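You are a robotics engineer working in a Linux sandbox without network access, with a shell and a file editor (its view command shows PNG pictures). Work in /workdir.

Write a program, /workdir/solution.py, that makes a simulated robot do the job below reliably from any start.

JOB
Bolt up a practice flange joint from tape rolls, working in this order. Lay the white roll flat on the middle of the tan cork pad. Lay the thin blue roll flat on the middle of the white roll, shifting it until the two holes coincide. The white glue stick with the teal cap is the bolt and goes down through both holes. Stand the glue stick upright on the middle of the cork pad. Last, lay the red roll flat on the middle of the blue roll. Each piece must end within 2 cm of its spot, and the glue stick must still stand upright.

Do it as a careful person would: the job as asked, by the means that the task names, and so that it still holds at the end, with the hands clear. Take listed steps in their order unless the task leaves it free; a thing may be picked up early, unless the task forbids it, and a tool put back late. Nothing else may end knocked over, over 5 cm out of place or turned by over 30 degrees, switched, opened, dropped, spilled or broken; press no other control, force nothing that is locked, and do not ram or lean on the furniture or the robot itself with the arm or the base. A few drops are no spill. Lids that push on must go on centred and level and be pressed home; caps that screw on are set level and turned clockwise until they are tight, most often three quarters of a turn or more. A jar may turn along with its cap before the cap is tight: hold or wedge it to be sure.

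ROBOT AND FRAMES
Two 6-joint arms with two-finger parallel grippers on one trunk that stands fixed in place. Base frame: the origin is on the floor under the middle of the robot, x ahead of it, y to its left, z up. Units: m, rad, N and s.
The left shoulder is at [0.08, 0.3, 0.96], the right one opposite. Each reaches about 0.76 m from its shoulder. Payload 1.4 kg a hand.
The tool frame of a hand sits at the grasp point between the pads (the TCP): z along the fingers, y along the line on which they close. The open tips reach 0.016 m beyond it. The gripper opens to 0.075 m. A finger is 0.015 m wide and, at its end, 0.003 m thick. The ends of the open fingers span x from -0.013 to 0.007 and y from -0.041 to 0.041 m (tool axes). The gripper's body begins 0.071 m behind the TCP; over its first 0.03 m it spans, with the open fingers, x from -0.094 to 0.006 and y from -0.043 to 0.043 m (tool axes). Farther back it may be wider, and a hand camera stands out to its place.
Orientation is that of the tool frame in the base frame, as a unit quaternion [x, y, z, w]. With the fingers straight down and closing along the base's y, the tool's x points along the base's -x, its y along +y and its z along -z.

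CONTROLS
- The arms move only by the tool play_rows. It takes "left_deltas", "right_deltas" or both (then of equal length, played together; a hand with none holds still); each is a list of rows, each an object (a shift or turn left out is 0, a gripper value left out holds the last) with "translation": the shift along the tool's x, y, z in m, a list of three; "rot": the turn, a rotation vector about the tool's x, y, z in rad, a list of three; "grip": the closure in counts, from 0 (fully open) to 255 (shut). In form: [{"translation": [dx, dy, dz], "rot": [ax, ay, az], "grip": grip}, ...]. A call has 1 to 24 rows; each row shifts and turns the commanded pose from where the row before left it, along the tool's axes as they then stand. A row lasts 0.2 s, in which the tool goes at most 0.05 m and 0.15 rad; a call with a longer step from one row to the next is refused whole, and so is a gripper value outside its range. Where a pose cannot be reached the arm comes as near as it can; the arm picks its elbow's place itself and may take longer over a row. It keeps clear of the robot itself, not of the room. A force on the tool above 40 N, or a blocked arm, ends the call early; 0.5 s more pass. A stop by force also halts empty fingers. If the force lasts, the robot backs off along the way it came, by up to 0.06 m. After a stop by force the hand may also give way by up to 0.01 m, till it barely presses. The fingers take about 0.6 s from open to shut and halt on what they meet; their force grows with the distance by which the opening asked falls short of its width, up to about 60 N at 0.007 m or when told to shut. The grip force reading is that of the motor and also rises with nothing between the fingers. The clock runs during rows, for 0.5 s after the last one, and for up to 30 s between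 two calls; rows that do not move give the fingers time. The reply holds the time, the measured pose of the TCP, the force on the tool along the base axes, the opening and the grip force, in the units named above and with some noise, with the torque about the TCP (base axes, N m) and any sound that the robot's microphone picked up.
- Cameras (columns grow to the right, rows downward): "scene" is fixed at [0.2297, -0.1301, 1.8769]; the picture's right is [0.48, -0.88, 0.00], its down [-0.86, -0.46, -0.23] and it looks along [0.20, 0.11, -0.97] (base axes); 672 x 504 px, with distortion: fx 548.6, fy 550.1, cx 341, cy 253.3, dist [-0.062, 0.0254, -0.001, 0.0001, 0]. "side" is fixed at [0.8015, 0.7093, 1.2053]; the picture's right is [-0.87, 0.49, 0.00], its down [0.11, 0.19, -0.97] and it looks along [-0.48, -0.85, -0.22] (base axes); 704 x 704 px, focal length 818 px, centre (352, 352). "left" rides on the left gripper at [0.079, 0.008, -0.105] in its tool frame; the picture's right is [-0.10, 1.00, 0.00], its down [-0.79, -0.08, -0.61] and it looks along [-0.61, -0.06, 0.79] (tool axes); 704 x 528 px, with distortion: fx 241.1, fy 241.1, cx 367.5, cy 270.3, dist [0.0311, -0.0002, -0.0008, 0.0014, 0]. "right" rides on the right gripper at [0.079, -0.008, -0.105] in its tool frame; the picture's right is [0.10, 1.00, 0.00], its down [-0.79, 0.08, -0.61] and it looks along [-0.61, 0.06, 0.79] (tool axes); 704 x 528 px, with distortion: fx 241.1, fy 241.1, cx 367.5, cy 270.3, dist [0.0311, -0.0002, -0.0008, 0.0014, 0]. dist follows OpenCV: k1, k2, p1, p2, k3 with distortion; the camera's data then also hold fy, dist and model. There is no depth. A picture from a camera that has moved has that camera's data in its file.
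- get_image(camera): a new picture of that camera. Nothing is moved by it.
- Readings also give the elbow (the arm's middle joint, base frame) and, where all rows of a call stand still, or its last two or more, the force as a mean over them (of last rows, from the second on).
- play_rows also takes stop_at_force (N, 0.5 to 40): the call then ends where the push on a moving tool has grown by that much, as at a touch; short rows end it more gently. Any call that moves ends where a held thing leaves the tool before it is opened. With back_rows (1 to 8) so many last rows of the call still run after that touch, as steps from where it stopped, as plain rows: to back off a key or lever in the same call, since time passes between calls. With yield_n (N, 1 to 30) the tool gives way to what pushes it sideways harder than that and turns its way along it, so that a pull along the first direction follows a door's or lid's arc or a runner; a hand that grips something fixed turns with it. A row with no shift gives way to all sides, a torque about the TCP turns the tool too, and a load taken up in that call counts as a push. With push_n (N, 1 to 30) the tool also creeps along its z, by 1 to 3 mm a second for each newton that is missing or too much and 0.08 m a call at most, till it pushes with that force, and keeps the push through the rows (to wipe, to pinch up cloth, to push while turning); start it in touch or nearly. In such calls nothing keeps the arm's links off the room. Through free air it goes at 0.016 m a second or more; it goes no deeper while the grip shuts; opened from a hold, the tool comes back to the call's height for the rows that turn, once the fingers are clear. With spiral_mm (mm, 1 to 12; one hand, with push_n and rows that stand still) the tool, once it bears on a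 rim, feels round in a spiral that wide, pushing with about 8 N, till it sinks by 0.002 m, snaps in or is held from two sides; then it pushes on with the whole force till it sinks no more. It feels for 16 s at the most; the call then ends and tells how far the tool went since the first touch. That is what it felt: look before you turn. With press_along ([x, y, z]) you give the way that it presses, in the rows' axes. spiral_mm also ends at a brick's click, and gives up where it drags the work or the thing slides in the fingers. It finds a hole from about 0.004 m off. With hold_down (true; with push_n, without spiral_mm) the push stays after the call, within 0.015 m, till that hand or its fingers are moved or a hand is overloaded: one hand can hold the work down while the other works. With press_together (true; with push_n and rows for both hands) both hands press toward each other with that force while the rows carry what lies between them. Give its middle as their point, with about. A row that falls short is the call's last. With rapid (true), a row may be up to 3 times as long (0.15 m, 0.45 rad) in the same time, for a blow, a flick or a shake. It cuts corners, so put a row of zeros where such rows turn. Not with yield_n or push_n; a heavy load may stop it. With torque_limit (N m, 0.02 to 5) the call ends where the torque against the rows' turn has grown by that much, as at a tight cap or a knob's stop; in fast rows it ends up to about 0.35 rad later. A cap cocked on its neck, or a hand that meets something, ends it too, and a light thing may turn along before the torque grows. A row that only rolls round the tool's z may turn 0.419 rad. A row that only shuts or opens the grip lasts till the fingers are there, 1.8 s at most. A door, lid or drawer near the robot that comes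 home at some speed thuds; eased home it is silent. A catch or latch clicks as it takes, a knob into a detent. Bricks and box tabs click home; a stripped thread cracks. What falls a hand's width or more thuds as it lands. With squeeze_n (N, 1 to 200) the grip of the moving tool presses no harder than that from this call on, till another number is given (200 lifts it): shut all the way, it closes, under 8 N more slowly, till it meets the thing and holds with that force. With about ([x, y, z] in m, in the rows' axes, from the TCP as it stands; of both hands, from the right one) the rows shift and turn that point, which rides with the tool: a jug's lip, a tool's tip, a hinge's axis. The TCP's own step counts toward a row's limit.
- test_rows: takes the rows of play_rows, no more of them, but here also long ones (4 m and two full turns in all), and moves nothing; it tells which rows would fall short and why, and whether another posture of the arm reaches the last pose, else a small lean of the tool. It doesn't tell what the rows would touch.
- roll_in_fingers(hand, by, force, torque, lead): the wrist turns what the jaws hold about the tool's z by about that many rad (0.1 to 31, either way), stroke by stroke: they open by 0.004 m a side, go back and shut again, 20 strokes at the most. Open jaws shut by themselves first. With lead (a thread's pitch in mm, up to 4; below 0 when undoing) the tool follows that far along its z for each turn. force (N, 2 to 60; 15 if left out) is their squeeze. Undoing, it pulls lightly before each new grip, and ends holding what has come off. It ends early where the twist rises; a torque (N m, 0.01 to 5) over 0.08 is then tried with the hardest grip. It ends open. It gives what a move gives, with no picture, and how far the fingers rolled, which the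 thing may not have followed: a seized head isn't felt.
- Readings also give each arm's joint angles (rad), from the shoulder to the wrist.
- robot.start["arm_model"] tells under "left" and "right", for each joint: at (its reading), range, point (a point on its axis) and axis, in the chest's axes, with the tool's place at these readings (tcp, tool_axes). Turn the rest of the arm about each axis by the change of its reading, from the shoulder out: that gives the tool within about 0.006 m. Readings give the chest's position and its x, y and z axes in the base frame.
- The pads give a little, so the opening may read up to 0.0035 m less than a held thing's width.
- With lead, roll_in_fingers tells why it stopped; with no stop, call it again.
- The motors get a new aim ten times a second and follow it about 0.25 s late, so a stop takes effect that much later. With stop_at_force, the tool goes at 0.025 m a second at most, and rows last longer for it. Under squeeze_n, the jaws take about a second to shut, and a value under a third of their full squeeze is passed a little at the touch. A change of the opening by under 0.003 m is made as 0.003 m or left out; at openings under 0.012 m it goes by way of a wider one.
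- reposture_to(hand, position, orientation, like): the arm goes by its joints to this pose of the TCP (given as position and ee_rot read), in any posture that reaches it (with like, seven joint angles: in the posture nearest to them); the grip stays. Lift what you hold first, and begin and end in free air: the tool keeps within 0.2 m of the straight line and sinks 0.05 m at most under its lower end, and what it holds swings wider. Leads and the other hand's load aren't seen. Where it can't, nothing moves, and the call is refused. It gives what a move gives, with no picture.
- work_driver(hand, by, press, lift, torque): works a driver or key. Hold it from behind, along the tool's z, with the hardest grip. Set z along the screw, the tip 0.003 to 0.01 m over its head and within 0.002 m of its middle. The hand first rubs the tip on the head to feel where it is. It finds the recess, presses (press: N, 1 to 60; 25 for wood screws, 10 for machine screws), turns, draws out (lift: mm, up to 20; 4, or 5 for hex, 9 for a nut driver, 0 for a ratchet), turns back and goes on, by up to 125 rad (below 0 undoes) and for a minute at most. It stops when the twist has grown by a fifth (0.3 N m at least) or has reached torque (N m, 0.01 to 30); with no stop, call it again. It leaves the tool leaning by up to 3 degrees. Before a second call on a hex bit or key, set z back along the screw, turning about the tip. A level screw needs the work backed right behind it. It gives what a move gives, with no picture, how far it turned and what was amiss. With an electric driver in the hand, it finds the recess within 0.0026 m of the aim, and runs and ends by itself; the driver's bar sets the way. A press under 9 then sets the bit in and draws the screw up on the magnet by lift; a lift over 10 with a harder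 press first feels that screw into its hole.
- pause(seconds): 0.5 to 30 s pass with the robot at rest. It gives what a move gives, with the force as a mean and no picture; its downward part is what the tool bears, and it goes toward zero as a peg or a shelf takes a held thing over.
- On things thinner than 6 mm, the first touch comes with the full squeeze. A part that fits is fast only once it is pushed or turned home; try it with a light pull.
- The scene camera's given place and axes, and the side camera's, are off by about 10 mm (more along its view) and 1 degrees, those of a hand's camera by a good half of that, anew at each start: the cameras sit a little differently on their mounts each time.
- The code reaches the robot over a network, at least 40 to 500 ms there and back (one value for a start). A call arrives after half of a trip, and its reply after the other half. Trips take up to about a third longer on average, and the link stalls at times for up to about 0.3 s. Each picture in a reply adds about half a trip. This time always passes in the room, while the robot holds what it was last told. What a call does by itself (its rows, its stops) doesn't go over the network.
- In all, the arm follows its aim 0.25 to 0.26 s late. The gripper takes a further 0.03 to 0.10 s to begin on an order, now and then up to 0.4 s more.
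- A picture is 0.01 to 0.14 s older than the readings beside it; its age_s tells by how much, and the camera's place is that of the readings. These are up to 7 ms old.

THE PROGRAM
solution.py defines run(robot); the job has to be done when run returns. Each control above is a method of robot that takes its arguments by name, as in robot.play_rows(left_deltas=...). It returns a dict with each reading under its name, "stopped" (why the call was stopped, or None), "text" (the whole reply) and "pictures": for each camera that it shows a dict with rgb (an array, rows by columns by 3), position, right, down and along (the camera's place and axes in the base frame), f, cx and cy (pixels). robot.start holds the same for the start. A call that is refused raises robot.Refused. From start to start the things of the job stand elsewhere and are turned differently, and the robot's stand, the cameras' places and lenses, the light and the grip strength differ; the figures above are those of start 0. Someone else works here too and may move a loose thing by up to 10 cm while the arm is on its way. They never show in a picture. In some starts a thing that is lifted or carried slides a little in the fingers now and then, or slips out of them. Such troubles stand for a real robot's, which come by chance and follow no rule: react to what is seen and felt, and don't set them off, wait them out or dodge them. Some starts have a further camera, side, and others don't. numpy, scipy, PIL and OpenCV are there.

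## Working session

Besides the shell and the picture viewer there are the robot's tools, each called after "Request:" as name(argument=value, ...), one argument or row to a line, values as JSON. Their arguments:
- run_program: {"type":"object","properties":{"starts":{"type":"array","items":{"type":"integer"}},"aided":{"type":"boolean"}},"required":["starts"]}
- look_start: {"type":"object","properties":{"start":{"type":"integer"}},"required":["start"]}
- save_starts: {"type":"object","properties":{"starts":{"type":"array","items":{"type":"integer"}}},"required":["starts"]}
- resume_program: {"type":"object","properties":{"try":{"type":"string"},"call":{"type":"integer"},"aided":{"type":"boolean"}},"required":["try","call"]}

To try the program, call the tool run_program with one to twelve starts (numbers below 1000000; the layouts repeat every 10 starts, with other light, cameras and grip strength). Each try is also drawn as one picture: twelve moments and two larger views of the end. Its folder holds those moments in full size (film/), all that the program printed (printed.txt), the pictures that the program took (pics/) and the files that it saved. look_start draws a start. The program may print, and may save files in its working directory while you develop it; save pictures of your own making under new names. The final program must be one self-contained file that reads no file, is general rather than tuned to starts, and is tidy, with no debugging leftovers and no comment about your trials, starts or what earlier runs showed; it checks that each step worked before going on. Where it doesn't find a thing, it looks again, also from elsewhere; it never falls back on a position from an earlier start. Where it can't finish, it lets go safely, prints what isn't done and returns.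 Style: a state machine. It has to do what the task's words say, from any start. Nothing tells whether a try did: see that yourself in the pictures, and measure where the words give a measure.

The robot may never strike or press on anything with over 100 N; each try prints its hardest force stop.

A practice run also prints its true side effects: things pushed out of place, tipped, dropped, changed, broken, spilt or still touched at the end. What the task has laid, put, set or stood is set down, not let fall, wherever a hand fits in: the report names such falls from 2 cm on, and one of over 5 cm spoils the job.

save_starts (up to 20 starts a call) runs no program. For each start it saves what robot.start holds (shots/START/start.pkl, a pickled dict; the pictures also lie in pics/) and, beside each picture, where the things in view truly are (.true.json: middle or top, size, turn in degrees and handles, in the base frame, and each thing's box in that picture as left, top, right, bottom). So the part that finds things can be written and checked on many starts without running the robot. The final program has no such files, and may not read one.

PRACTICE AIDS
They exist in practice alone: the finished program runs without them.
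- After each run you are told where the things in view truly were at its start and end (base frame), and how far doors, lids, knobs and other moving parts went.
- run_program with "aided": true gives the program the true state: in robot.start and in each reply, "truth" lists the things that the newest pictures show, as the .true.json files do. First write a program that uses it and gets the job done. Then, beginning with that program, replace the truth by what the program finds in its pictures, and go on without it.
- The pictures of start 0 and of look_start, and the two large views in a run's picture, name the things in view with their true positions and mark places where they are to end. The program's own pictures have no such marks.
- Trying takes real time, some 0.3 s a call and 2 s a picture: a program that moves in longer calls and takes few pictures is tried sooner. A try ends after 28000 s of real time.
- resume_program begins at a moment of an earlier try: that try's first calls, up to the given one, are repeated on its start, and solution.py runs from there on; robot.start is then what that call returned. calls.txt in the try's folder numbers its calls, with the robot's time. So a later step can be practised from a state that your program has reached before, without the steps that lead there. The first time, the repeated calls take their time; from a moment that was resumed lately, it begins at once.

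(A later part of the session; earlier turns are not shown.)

View /workdir/m.png

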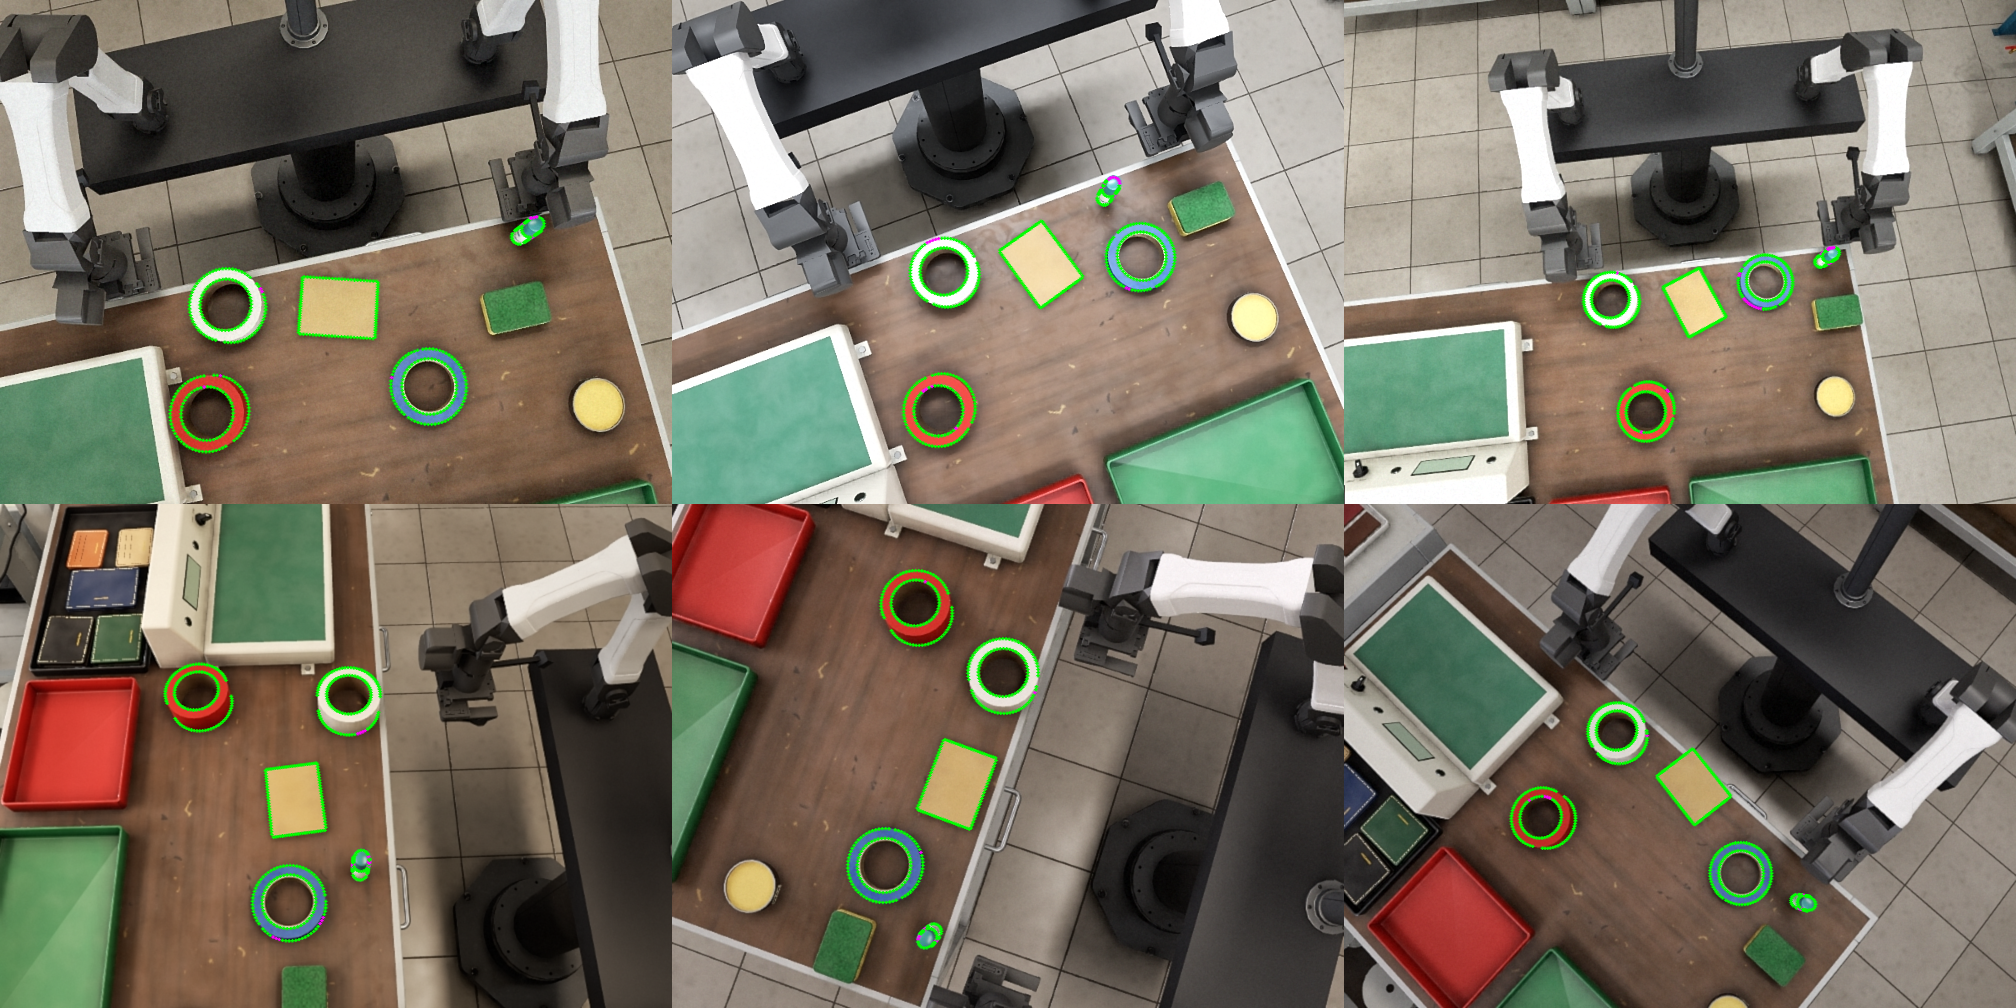

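```bash
cd /workdir; ls; ls dev; cat dev/p0_head.py; cat dev/p1_vision.py; cat dev/p2_map.py
```

```text
dev
m.png
m_0_0.png
m_0_1.png
m_1_0.png
m_1_1.png
m_side.png
pics
runs
shots
solution.py
start0
arm.py
base.py
col.py
e1.py
e2.py
e3.py
e4.py
fing.py
kin.py
lib.py
mont.py
p0_head.py
p1_vision.py
p2_map.py
t1.py
t_hand.py
t_scene.py
"""Bolts up a practice flange joint: white roll, blue roll, glue stick and red roll on a cork pad.

The overhead camera keeps a map of the bench. Each hand's camera measures a part relative to the
fingers just before they take it or set it down. A state machine looks, takes the first step of
the job that is not done, does it and looks again.
"""
from dataclasses import dataclass, replace

import cv2
import numpy as np
from scipy.spatial.transform import Rotation

UP = np.array([0.0, 0.0, 1.0])
BENCH_Z = 0.90
BORE = 0.038
RADIUS = {"white": 0.055, "blue": 0.056, "red": 0.055, "stick": 0.012}
HEIGHT = {"white": 0.048, "blue": 0.025, "red": 0.048, "stick": 0.097, "pad": 0.008}
FACE_BORE = {"white": 0.0388, "blue": 0.0416, "red": 0.0388}  # where a roll's colour ends
PAD_HALF = np.array([0.060, 0.045])
CAP_LENGTH = 0.040
ROLLS = ("white", "blue", "red")


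# ---------------------------------------------------------------------------------- geometry

def unit(v):
    return v / (np.linalg.norm(v, axis=-1, keepdims=True) + 1e-12)


def turn(rotvec):
    return Rotation.from_rotvec(rotvec).as_matrix()


def rotvec(matrix):
    return Rotation.from_matrix(matrix).as_rotvec()


def swing(a, b):
    """The shortest turn that takes direction a to direction b."""
    normal = np.cross(a, b)
    return turn(unit(normal) * np.arctan2(np.linalg.norm(normal), a @ b))


def heading(angle):
    return np.array([np.cos(angle), np.sin(angle), 0.0])


def apart(a, b):
    """Level distance between two points."""
    return float(np.hypot(a[0] - b[0], a[1] - b[1]))


def ramp(x, low, high):
    return np.clip((x - low) / (high - low), 0.0, 1.0)


@dataclass
class Pose:
    p: np.ndarray
    R: np.ndarray

    def __matmul__(self, other):
        return Pose(self.p + self.R @ other.p, self.R @ other.R)

    def inverse(self):
        return Pose(-self.R.T @ self.p, self.R.T)

    def apply(self, points):
        return points @ self.R.T + self.p

    def shifted(self, by):
        return Pose(self.p + by, self.R)

    def toward(self, other, share):
        return Pose(self.p + share * (other.p - self.p),
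                    self.R @ turn(share * rotvec(self.R.T @ other.R)))

    @property
    def axis(self):
        return self.R[:, 2]

    @property
    def lean(self):
        return float(np.arccos(np.clip(self.R[2, 2], -1.0, 1.0)))


# ------------------------------------------------------------------------------------ vision

COLOURS = ("white", "blue", "red", "tan", "teal", "dark")


def colour_maps(rgb):
    """How well each pixel fits each of COLOURS, from 0 to 1."""
    r, g, b = np.moveaxis(rgb + 4.0, -1, 0)
    u, v = np.log(r / g), np.log(b / g)
    bright = rgb.max(axis=-1)
    maps = [
        ramp(np.abs(u), 0.19, 0.11) * ramp(np.abs(v + 0.07), 0.27, 0.17) * ramp(g, 60, 95),
        ramp(v - u, 0.15, 0.33) * ramp(v, 0.08, 0.18) * ramp(bright, 15, 30),
        ramp(u + 0.5 * np.minimum(v + 0.1, 0.3).clip(-0.2), 0.40, 0.62) * ramp(bright, 25, 45),
        ramp(u + v, -0.03, -0.11) * ramp(u, 0.02, 0.07) * ramp(u, 0.60, 0.45) * ramp(g, 45, 70),
        ramp(u, -0.18, -0.36) * ramp(np.abs(v), 0.24, 0.13),
        ramp(bright, 130, 85) * ramp(np.abs(u), 0.6, 0.4) * ramp(np.abs(v), 0.8, 0.55),
    ]
    return np.stack(maps, axis=-1).astype(np.float32)


class View:
    """One picture, with its camera's pose in the frame in which things are to be measured."""

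    def __init__(self, picture, camera=None):
        self.rgb = cv2.GaussianBlur(picture["rgb"].astype(np.float32), (0, 0), 0.7)
        self.tone = np.sqrt(self.rgb)
        self.colour = colour_maps(self.rgb)
        self.hidden = np.zeros(self.rgb.shape[:2], np.uint8)
        self.camera = camera or self.given_pose(picture)
        self.focal = np.array([picture["f"], picture.get("fy", picture["f"])])
        self.centre = np.array([picture["cx"], picture["cy"]])
        self.dist = np.array(picture.get("dist", np.zeros(5)), float)

    @staticmethod
    def given_pose(picture):
        axes = np.array([picture["right"], picture["down"], picture["along"]]).T
        return Pose(np.array(picture["position"], float), turn(rotvec(axes)))

    def project(self, points):
        local = (points - self.camera.p) @ self.camera.R
        depth = np.maximum(local[..., 2], 1e-3)
        x, y = np.clip(local[..., 0] / depth, -2, 2), np.clip(local[..., 1] / depth, -2, 2)
        k1, k2, p1, p2, k3 = self.dist
        r2 = x * x + y * y
        gain = 1 + r2 * (k1 + r2 * (k2 + r2 * k3))
        bent = np.stack([x * gain + 2 * p1 * x * y + p2 * (r2 + 2 * x * x),
                         y * gain + p1 * (r2 + 2 * y * y) + 2 * p2 * x * y], axis=-1)
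        return bent * self.focal + self.centre

    def sample(self, layer, pixels):
        """Values of a layer at a two-dimensional array of pixels; zero outside the picture."""
        return cv2.remap(layer, pixels.astype(np.float32), None, cv2.INTER_LINEAR)

    def shows(self, pixels, border=3):
        rows, cols = self.hidden.shape
        x, y = np.moveaxis(np.rint(pixels).astype(int), -1, 0)
        inside = (x >= border) & (x < cols - border) & (y >= border) & (y < rows - border)
        return inside & (self.hidden[y.clip(0, rows - 1), x.clip(0, cols - 1)] == 0)

    def hide(self, points, grow=3):
        """Masks the outline of a convex body that stands in front of what is sought."""
        hull = cv2.convexHull(np.rint(self.project(points)).astype(np.int32))
        cv2.fillConvexPoly(self.hidden, hull, 1)
        cv2.polylines(self.hidden, [hull], True, 1, 2 * grow)


class Edges:
    """Points along the visible edges of a model, each with the colour that lies on its inside."""

    def __init__(self):
        self.rows = []

    def add(self, points, inward, colour, crease=False):
        if len(points) > 1:
            along = unit(np.gradient(points, axis=0))
            kind = np.tile([COLOURS.index(colour), crease], (len(points), 1))
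            self.rows.append(np.hstack([points, along, np.broadcast_to(inward, points.shape), kind]))

    def line(self, a, b, count, inward, colour, crease=False):
        shares = (np.arange(count)[:, None] + 0.5) / count
        self.add(a + shares * (b - a), inward, colour, crease)

    def arc(self, radius, z, start, end, count, inward, colour, crease=False):
        """inward: the radial and the axial part of the way from the edge into the colour."""
        angles = start + (end - start) * (np.arange(count) + 0.5) / max(count, 1)
        radial = np.column_stack([np.cos(angles), np.sin(angles), np.zeros(count)])
        self.add(radius * radial + z * UP, inward[0] * radial + inward[1] * UP, colour, crease)

    def table(self):
        return np.vstack(self.rows)


def cylinder_sides(edges, eye, radius, low, high, count, colour):
    """Adds the two side outlines; returns the bearing of the eye and the half arc that faces it."""
    bearing = np.arctan2(eye[1], eye[0])
    half = np.arccos(min(1.0, radius / (np.hypot(eye[0], eye[1]) + 1e-9)))
    if half > 0.3:
        for angle in (bearing - half, bearing + half):
            out = heading(angle)
            edges.line(radius * out + low * UP, radius * out + high * UP, count, -out, colour)
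    return bearing, half


def roll_edges(name, eye):
    edges, radius, top = Edges(), RADIUS[name], HEIGHT[name] / 2
    distance = np.linalg.norm(eye)
    flank = np.hypot(eye[0], eye[1]) / distance * HEIGHT[name] / distance
    bearing, half = cylinder_sides(edges, eye, radius, -top, top, int(min(12, 60 * flank)), name)
    near, count = (bearing - half, bearing + half), int(22 * half)
    edges.arc(radius, -top, *near, count, (-0.05, 1), name)
    if eye[2] > top + 0.05 * distance:
        edges.arc(radius, top, near[1], near[0] + 2 * np.pi, int(11 * (np.pi - half) * 2),
                  (-1, 0), name)
        edges.arc(FACE_BORE[name], top, 0, 2 * np.pi, 48, (1, 0), name)
        if flank > 0.06:
            edges.arc(radius, top, *near, count, (0, -1), name, crease=True)
    else:
        edges.arc(radius, top, *near, count, (0, -1), name, crease=eye[2] > top - 0.05 * distance)
    return edges.table()


def stick_edges(eye):
    edges, radius, top = Edges(), RADIUS["stick"], HEIGHT["stick"] / 2
    seam = top - CAP_LENGTH
    cylinder_sides(edges, eye, radius, -top + 0.002, seam, 14, "white")
    bearing, half = cylinder_sides(edges, eye, radius, seam, top - 0.003, 12, "teal")
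    near, far = (bearing - 0.8 * half, bearing + 0.8 * half), (bearing + half, bearing - half + 2 * np.pi)
    edges.arc(radius, seam, *near, 8, (0, 1), "teal")
    edges.arc(radius, -top, *near, 8, (0, 1), "white")
    edges.arc(radius - 0.002, top, *(far if eye[2] > top else near), 8, (-0.3, -1), "teal")
    return edges.table()


def pad_edges(eye):
    edges, top = Edges(), HEIGHT["pad"] / 2
    corners = np.array([[1, 1, 0], [-1, 1, 0], [-1, -1, 0], [1, -1, 0]]) * np.append(PAD_HALF, 0)
    for a, b in zip(corners, np.roll(corners, -1, axis=0)):
        inward = unit(np.cross(UP, b - a))
        facing = (eye - a) @ inward < 0
        edges.line(a + (-top if facing else top) * UP, b + (-top if facing else top) * UP, 24,
                   inward, "tan")
        if facing and (a - eye) @ inward / (eye @ eye) > 1.5:
            edges.line(a + top * UP, b + top * UP, 12, inward, "tan", crease=True)
    return edges.table()


def finger_edges(width, mirror):
    """The outline of the open fingers in the tool frame; the left gripper mirrors the right one."""
    edges = Edges()
    for side in (-1, 1):
        def at(x, y, z):
            return np.array([x, side * (width / 2 + y), z])
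        inward = np.array([0.0, -side, 0.0])
        edges.line(at(0.0062, 0.002, 0.017), at(0.0067, 0.0071, -0.0123), 10, inward, "dark")
        edges.line(at(0.0067, 0.0071, -0.0123), at(0.0061, 0.0237, -0.0503), 14, inward, "dark")
        edges.line(at(-0.0079, 0.0, 0.0128), at(-0.0452, 0.002, -0.0282), 14, -inward, "dark")
    rack = np.array([0.0076, mirror * (0.013 - width / 2), -0.064])
    edges.line(rack, rack + [0, mirror * 0.016, 0], 8, -UP, "dark")
    return edges.table()


def part_model(name):
    if name in ROLLS:
        return lambda eye: roll_edges(name, eye)
    return stick_edges if name == "stick" else pad_edges


def laid_out(view, model, pose):
    """The model's edge points at a pose: places, pixels, outward picture normals and kinds."""
    table = model(pose.inverse().apply(view.camera.p))
    points = pose.apply(table[:, :3])
    pixels = view.project(points)
    along = unit(view.project(points + 1e-4 * table[:, 3:6] @ pose.R.T) - pixels)
    inward = view.project(points + 1e-4 * table[:, 6:9] @ pose.R.T) - pixels
    normals = along[:, ::-1] * [1, -1]
    normals *= -np.sign(np.sum(normals * inward, axis=1, keepdims=True))
    return points, pixels, normals, table[:, 9].astype(int), table[:, 10] > 0


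def edge_strength(view, inner, outer, colour, crease):
    """How much pairs of pixels look like the two sides of an edge; edge points run along axis 0."""
    own_in, own_out = np.zeros(inner.shape[:2]), np.zeros(inner.shape[:2])
    for k in np.unique(colour):
        layer = np.ascontiguousarray(view.colour[..., k])
        own_in[colour == k] = view.sample(layer, inner[colour == k])
        own_out[colour == k] = view.sample(layer, outer[colour == k])
    step = np.linalg.norm(view.sample(view.tone, inner) - view.sample(view.tone, outer), axis=-1)
    alike = np.where(crease[:, None], 0.0, 0.45 * own_out)
    return own_in * (1 - alike) * step / (step + 1.2) * view.shows(inner) * view.shows(outer)


def search(view, model, pose, spread, reach):
    """Samples poses round a guess and returns the few that fit the picture best."""
    points, _, normals, colour, crease = laid_out(view, model, pose)
    thin = slice(None, None, 2)
    arms, normals = (points - pose.p)[thin, None], normals[thin, None]
    random = np.random.default_rng(0)
    trials = random.normal(size=(2500, 6)) * spread
    for stage, share in enumerate((0.3, 0.12, 0.0)):
        moved = arms + np.cross(trials[:, 3:], arms) + trials[:, :3] + pose.p
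        pixels, gap = view.project(moved), max(2.0, reach * (1 - 0.25 * stage))
        score = edge_strength(view, pixels - gap * normals, pixels + gap * normals,
                              colour[thin], crease[thin]).mean(axis=0)
        score -= 0.002 * np.sum((trials / spread) ** 2, axis=1)
        best = trials[np.argsort(-score)[:20]]
        trials = np.vstack([best, np.repeat(best, 40, axis=0)
                            + random.normal(size=(800, 6)) * spread * share * [1, 1, 1, 2, 2, 2]])
    return [Pose(pose.p + t[:3], turn(t[3:]) @ pose.R) for t in best[[0, 6, 19]]]


def find_edges(view, pixels, normals, colour, crease, reach):
    """For each edge point, how far along its normal the picture's edge lies, and how clear it is."""
    steps = np.arange(-reach - 1, reach + 1.01, 0.5)
    line = pixels[:, None] + steps[:, None] * normals[:, None]
    across = normals[:, None]
    slope = np.linalg.norm(view.sample(view.tone, line + across) - view.sample(view.tone, line - across),
                           axis=-1)
    strength = edge_strength(view, line - 2.2 * across, line + 2.2 * across, colour, crease)
    peak = (slope >= np.roll(slope, 1, axis=1)) & (slope > np.roll(slope, -1, axis=1))
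    peak[:, [0, -1]] = False
    merit = strength * peak * slope / (slope + 0.6)
    k = np.argmax(merit * np.exp(-0.5 * (steps / reach) ** 2), axis=1).clip(1, len(steps) - 2)
    rows = np.arange(len(k))
    before, at, after = slope[rows, k - 1], slope[rows, k], slope[rows, k + 1]
    offset = steps[k] + 0.25 * (after - before) / np.maximum(2 * at - before - after, 1e-6)
    return offset.clip(-reach - 1, reach + 1), ramp(merit[rows, k], 0.05, 0.3)


@dataclass
class Fit:
    pose: Pose
    share: float   # of the edge points in view, the share that lies on an edge of the picture
    seen: float    # the share of all edge points that do
    error: np.ndarray  # standard deviations of the shift and the turn


def refine(views, pose, prior, spread, reach):
    """Draws the models of (view, model) pairs that share one pose onto the pictures' edges."""
    for reach in (reach, reach, 0.7 * reach, 0.5 * reach, 3, 2.5, 2.5):
        reach = max(reach, 2.5)
        slopes, offsets, weights, shown = [], [], [], []
        for view, model in views:
            points, pixels, normals, colour, crease = laid_out(view, model, pose)
            offset, weight = find_edges(view, pixels, normals, colour, crease, reach)
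            shift = np.stack([np.sum((view.project(points + 1e-5 * e) - pixels) * normals, axis=1)
                              for e in np.eye(3)], axis=1) / 1e-5
            slopes.append(np.hstack([shift, np.cross(points - pose.p, shift)]))
            offsets.append(offset)
            weights.append(weight)
            shown.append(view.shows(pixels))
        slope, offset, weight, shown = (np.concatenate(a) for a in (slopes, offsets, weights, shown))
        pull = np.append(prior.p - pose.p, rotvec(prior.R @ pose.R.T))
        step = np.zeros(6)
        for scale in (0.7 * reach, 0.4 * reach, 0.3 * reach):
            trust = 0.15 * weight / (1 + ((offset - slope @ step) / scale) ** 2) ** 2
            information = slope.T @ (trust[:, None] * slope) + np.diag(spread ** -2.0)
            step = np.linalg.solve(information, slope.T @ (trust * offset) + pull / spread ** 2)
        pose = Pose(pose.p + step[:3], turn(step[3:]) @ pose.R)
    hits = np.sum(weight * ramp(np.abs(offset - slope @ step), 2.0, 1.0))
    return Fit(pose, hits / max(shown.sum(), 20), hits / len(shown),
               np.sqrt(np.diag(np.linalg.inv(information))))


def locate(view, model, guess, shift, twist, reach):
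    """The best fit of a model near a guess; shift and twist say how far off the guess may be."""
    spread = np.append(np.broadcast_to(shift, 3), np.broadcast_to(twist, 3))
    fits = [refine([(view, model)], start, guess, spread, reach)
            for start in search(view, model, guess, spread, reach)]
    return max(fits, key=lambda fit: fit.seen)


# ------------------------------------------------------------------------- the map of the bench

CELL = 0.0025
GRID_X, GRID_Y = np.meshgrid(np.arange(0.2, 1.05, CELL), np.arange(-0.7, 0.7, CELL), indexing="ij")
GRID_LOW = np.array([GRID_X[0, 0], GRID_Y[0, 0]])


def resting(name, xy, floor, R=None):
    return Pose(np.array([xy[0], xy[1], floor + HEIGHT[name] / 2]), np.eye(3) if R is None else R)


def plane_pixels(view, z):
    return view.project(np.dstack([GRID_X, GRID_Y, np.full(GRID_X.shape, z)]))


def templates(name):
    """(yaw, template) pairs: positive where the part's colour lies, negative round it."""
    x, y = np.meshgrid(*[np.arange(-36, 37) * CELL] * 2, indexing="ij")
    r = np.hypot(x, y)
    if name == "pad":
        shapes = []
        for yaw in np.radians(np.arange(0, 180, 12)):
            out = np.maximum(np.abs(x * np.cos(yaw) + y * np.sin(yaw)) - PAD_HALF[0],
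                             np.abs(y * np.cos(yaw) - x * np.sin(yaw)) - PAD_HALF[1])
            shapes.append((yaw, out < 0, (out > 0.002) & (out < 0.015)))
    elif name == "stick":
        shapes = [(0.0, r < 0.011, (r > 0.032) & (r < 0.05))]
    else:
        shapes = [(0.0, (r > FACE_BORE[name]) & (r < RADIUS[name]), (r < 0.034) | (np.abs(r - 0.074) < 0.006))]
    return [(yaw, (on / on.sum() - off / off.sum()).astype(np.float32)) for yaw, on, off in shapes]


def candidates(view, name, floor, count=2):
    """Poses, resting at a given height, at which the picture looks most like the part."""
    colour = COLOURS.index({"pad": "tan", "stick": "teal"}.get(name, name))
    top = floor + HEIGHT[name] - (0.012 if name == "stick" else 0.0)
    layer = view.sample(np.ascontiguousarray(view.colour[..., colour]), plane_pixels(view, top))
    shapes = templates(name)
    scores = np.array([cv2.filter2D(layer, -1, t, borderType=cv2.BORDER_CONSTANT) for _, t in shapes])
    found = []
    for _ in range(count):
        k, i, j = np.unravel_index(np.argmax(scores), scores.shape)
        if scores[k, i, j] < 0.25:
            break
        found.append(resting(name, (GRID_X[i, j], GRID_Y[i, j]), floor, turn(shapes[k][0] * UP)))
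        scores[:, max(i - 16, 0):i + 17, max(j - 16, 0):j + 17] = 0
    return found
```

```bash
cd /workdir; cat dev/lib.py; cat dev/arm.py; cat dev/base.py; cat dev/t_hand.py; cat dev/t_scene.py; cat dev/mont.py; ls runs runs/*
```

```text
import glob,pickle,json,sys,time
for _f in sorted(glob.glob('/workdir/dev/p[0-9]_*.py')): exec(compile(open(_f).read(),_f,'exec'))
np.set_printoptions(precision=4,suppress=True,linewidth=170)
from mont import mont
def overlay(im,view,model,pose,col=(0,255,0)):
    pts,px,n,c,cr=laid_out(view,model,pose)
    off,w=find_edges(view,px,n,c,cr,2.5)
    for p,o,ww,s in zip(px,off,w,view.shows(px)):
        if s: cv2.circle(im,tuple(np.rint(p*16).astype(int).tolist()),18,col if (ww>.5 and abs(o)<1.5) else (255,0,255),-1,cv2.LINE_AA,4)
    return im
def bgr(pic): return np.ascontiguousarray(pic['rgb'][...,::-1])
def tcp_pose(l,n): return Pose(np.array(l[n+'_position']),Rotation.from_quat(l[n+'_ee_rot']).as_matrix())
class Chain:
    def __init__(s, model, chest):
        pt=np.array(model['point'])+chest; at=np.array(model['at'])
        s.rng=np.array(model['range'])[[1,3,4,5,6]]
        s.base=np.r_[pt[0,:2],pt[1,2]]
        s.out=np.linalg.norm(pt[1,:2]-pt[0,:2])
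        up,fo=pt[3]-pt[1],pt[4]-pt[3]
        s.l1,s.l2=np.linalg.norm(up),np.linalg.norm(fo)
        s.bend=at[3]-np.arccos(up@fo/s.l1/s.l2)
        R=np.array(model['tool_axes']).T; tcp=np.array(model['tcp'])+chest
        s.l3=np.linalg.norm(np.cross(pt[5]-pt[4],model['axis'][5]))
        a,b=np.array(model['axis'][5]),np.array(model['axis'][6])
        w=pt[6]+b*((pt[5]-pt[6])@b)
        s.off=R.T@(w-tcp)
    def ik(s,p,R):
        w=p+R@s.off-s.base; az=np.arctan2(w[1],w[0]); u=np.array([np.cos(az),np.sin(az),0]); t=np.array([-u[1],u[0],0])
        z=R[:,2]; pitch=np.arctan2(z@u,z[2])%(2*np.pi); yaw=np.arcsin(z@t)
        r=w@u-s.out-s.l3*np.sin(pitch); h=w[2]-s.l3*np.cos(pitch); d=np.hypot(r,h)
        el=np.arccos(np.clip((d*d-s.l1**2-s.l2**2)/(2*s.l1*s.l2),-1,1))
        q2=np.arctan2(r,h)-np.arctan2(s.l2*np.sin(el),s.l1+s.l2*np.cos(el)); q4=el+s.bend
        x0=np.cos(pitch)*u-np.sin(pitch)*np.array([0,0,1.]); roll=np.arctan2(np.cross(x0,R[:,0])@z,x0@R[:,0])
        return np.array([az,q2,q4,pitch-q2-q4,yaw,roll]),s.l1+s.l2-d
import numpy as np, pickle, cv2
from scipy.spatial.transform import Rotation as Rot
np.set_printoptions(precision=4,suppress=True,linewidth=160)
def tool(psi,th,roll=0):
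    z=np.array([np.sin(th)*np.cos(psi),np.sin(th)*np.sin(psi),-np.cos(th)])
    y=np.array([-np.sin(psi),np.cos(psi),0])
    return np.c_[np.cross(y,z),y,z]@Rot.from_rotvec([0,0,roll]).as_matrix()
LOG=[]
class H:
    def __init__(s,robot,n):
        s.r=robot;s.n=n;s.last=robot.start;s.p,s.R=s.pose();s.grip=0
    def pose(s):
        return np.array(s.last[s.n+'_position']),Rot.from_quat(s.last[s.n+'_ee_rot']).as_matrix()
    def go(s,p=None,R=None,grip=None,v=0.03,w=0.12,hold=0,tag='',**kw):
        p=s.p if p is None else np.array(p,float);R=s.R if R is None else R
        if grip is not None:s.grip=grip
        rv=Rot.from_matrix(s.R.T@R).as_rotvec()
        n=int(max(1,np.ceil(np.linalg.norm(p-s.p)/v),np.ceil(np.linalg.norm(rv)/w)))
        rows=[];Rk=s.R
        for i in range(n):
            rows.append(dict(translation=(Rk.T@(p-s.p)/n).tolist(),rot=(rv/n).tolist(),grip=int(s.grip)))
            Rk=Rk@Rot.from_rotvec(rv/n).as_matrix()
        rows+=[dict(grip=int(s.grip))]*hold
        for i in range(0,len(rows),24):
            s.last=s.r.play_rows(**{s.n+'_deltas':rows[i:i+24]},**kw)
        s.p,s.R=p,R
        s.show(tag)
    def show(s,tag=''):
        pm,Rm=s.pose();l=s.last
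        print(f"{tag:8s} t={l['clock']:.1f} cmd",s.p,'err mm',((pm-s.p)*1e3).round(1),'deg',np.degrees(Rot.from_matrix(Rm@s.R.T).as_rotvec()).round(1),'F',l[s.n+'_wrist_force'],'w',l[s.n+'_width'],l[s.n+'_gripper_force'],l['stopped'] or '')
    def pic(s,cam=None,tag=''):
        cam=cam or s.n
        r=s.r.get_image(camera=cam)
        LOG.append(dict(tag=tag,cam=cam,reply=r,last={k:v for k,v in s.last.items() if k!='pictures'}))
        return r
def things(reply):
    t=reply['truth']; t=t['things'] if isinstance(t,dict) else t
    rolls=sorted([o for o in t if o['name']=='parcel tape roll'],key=lambda o:o['centre'][0])
    d={'white':rolls[0],'red':rolls[-1]}
    for o in t:
        for k,n in (('blue','masking tape'),('pad','cork pad'),('glue','glue stick')):
            if o['name']==n:d[k]=o
    return {k:np.array(v['centre']) for k,v in d.items()}
def save():
    pickle.dump(LOG,open('log.pkl','wb'))
from lib import *
I=Pose(np.zeros(3),np.eye(3)); SP=np.r_[[0.006]*3,[0.008]*3]
NAMES={'cork pad':'pad','masking tape':'blue','glue stick':'stick'}
ims=[]
def hide_hand(v,tool,w):
    for s in(-1,1):
        v.hide(tool.apply(np.array([[x,s*(w/2+y),z] for x,y,z in[(.007,0,.017),(.007,.003,.017),(-.01,0,.016),(.007,.025,-.055),(.007,.025,-.07),(-.085,0,-.068),(.007,0,-.07)]])))
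    v.hide(tool.apply(np.array([[x,y,z] for x in(.008,-.09) for y in(-.045,.045) for z in(-.064,-.13)])))
for f in sorted(glob.glob('/workdir/runs/00[234]*/log.pkl'))[:int(sys.argv[1])]:
  L=pickle.load(open(f,'rb'))
  for n in('right','left'):
    E=[e for e in L if e['cam']==n and e['tag'] not in('grip','lift','over','set','down','open')]
    if not E: continue
    mir=1 if n=='right' else -1
    nom=tcp_pose(E[0]['last'],n).inverse()@View.given_pose(E[0]['reply']['pictures'][n])
    vm=[(View(e['reply']['pictures'][n],nom),(lambda eye,w=e['last'][n+'_width']:finger_edges(w,mir))) for e in E[:2]]
    ff=max((refine(vm,locate(v,m,I,0.006,0.008,5).pose,I,SP,4) for v,m in vm),key=lambda f:f.seen)
    mount=ff.pose.inverse()@nom
    print(f.split('/')[-2],n,'mount',(ff.pose.p*1e3).round(1),round(ff.share,2))
    for e in E[1:]:
        tool=tcp_pose(e['last'],n); pic=e['reply']['pictures'][n]; v=View(pic,tool@mount); hide_hand(v,tool,e['last'][n+'_width']); im=bgr(pic)
        t=e['reply']['truth']; t=t['things'] if isinstance(t,dict) else t
        for o in t:
            c=np.array(o['centre']); k=NAMES.get(o['name'])
            if o['name']=='parcel tape roll':
                b=o['box']; cm=v.colour[max(b[1],0):b[3],max(b[0],0):b[2]].mean((0,1)); k='red' if cm[2]>0.25 else 'white'
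            if k is None or np.linalg.norm(c-v.camera.p)>0.27: continue
            g=Pose(c,turn(np.radians(o['yaw'])*UP))
            if v.shows(laid_out(v,part_model(k),g)[1]).mean()<0.7: continue
            ft=locate(v,part_model(k),g,0.015,0.05,5); overlay(im,v,part_model(k),ft.pose)
            dR=swing(ft.pose.axis,UP); dp=c-dR@(ft.pose.p-tool.p)-tool.p
            psi=np.arctan2(tool.R[1,2],tool.R[0,2]); H=turn(-psi*UP)
            print(f"   {e['tag']:6s}{k:6s} share {ft.share:.2f} roll/pitch",np.degrees(H@rotvec(dR))[:2].round(1),'+-',np.degrees(ft.error[3:5]).round(1),'dp',(H@dp*1e3).round().astype(int),'rel',(H@(c-tool.p)*1e3).round().astype(int))
        if e['tag']!='cal2': ims.append(im)
cv2.imwrite('../m.png',mont(ims[::max(1,len(ims)//12)][:12],4,500))
from lib import *
from base import things
ims=[]
for s in range(20):
    d=pickle.load(open(f'../shots/{s}/start.pkl','rb')); T=things({'truth':json.load(open(f'../shots/{s}/pics/000_scene.true.json'))}); T['stick']=T['glue']
    t0=time.time(); v=View(d['pictures']['scene']); im=bgr(d['pictures']['scene']); out=[]
    for k in ('white','blue','red','pad','stick'):
        C=candidates(v,k,0.9)
        F=[locate(v,part_model(k),c,[0.005,0.005,0.02 if k!='stick' else 0.003],[0.01,0.01,0.12 if k=='pad' else 0.01],3) for c in C]
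        if not F: out.append(k+' none'); continue
        F.sort(key=lambda f:-f.seen); f=F[0]
        out.append(f"{k} {np.rint((f.pose.p-T[k])*1e3).astype(int)} {f.seen:.2f}"+(f"/{F[1].seen:.2f}" if len(F)>1 else ''))
        overlay(im,v,part_model(k),f.pose)
    print(s,' '.join(out),round(time.time()-t0,1)); ims.append(im)
cv2.imwrite('../m.png',mont(ims[10:16],3,672))
import sys,cv2,numpy as np
def mont(ims,cols,w):
    h=int(w*0.75); out=[]
    for im in ims:
        s=min(w/im.shape[1],h/im.shape[0]); r=cv2.resize(im,None,fx=s,fy=s,interpolation=cv2.INTER_AREA)
        c=np.zeros((h,w,3),np.uint8); c[:r.shape[0],:r.shape[1]]=r[:h,:w]; out.append(c)
    while len(out)%cols: out.append(np.zeros((h,w,3),np.uint8))
    return np.vstack([np.hstack(out[i:i+cols]) for i in range(0,len(out),cols)])
if __name__=='__main__':
    ims=[]
    for f in sys.argv[4:]:
        im=cv2.imread(f); cv2.putText(im,f.split('/')[-1][:-4],(5,25),0,0.8,(0,255,255),2); ims.append(im)
    cv2.imwrite(sys.argv[1],mont(ims,int(sys.argv[2]),int(sys.argv[3])))
runs:
002_start1
003_start3
003_start7
004_start10
004_start12
004_start14
004_start15
004_start16
004_start18
004_start19
004_start21
005_start9

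runs/002_start1:
calls.txt
film
film.png
log.pkl
pics
printed.txt
solution.py

runs/003_start3:
calls.txt
film
film.png
log.pkl
pics
printed.txt
solution.py

runs/003_start7:
calls.txt
film
film.png
log.pkl
pics
printed.txt
solution.py

runs/004_start10:
calls.txt
film
film.png
log.pkl
pics
printed.txt
solution.py

runs/004_start12:
calls.txt
film
film.png
log.pkl
pics
printed.txt
solution.py

runs/004_start14:
calls.txt
film
film.png
log.pkl
pics
printed.txt
solution.py

runs/004_start15:
calls.txt
film
film.png
log.pkl
pics
printed.txt
solution.py

runs/004_start16:
calls.txt
film
film.png
log.pkl
pics
printed.txt
solution.py

runs/004_start18:
calls.txt
film
film.png
log.pkl
pics
printed.txt
solution.py

runs/004_start19:
calls.txt
film
film.png
log.pkl
pics
printed.txt
solution.py

runs/004_start21:
calls.txt
film
film.png
log.pkl
pics
printed.txt
solution.py

runs/005_start9:
calls.txt
film
film.png
pics
printed.txt
solution.py
```

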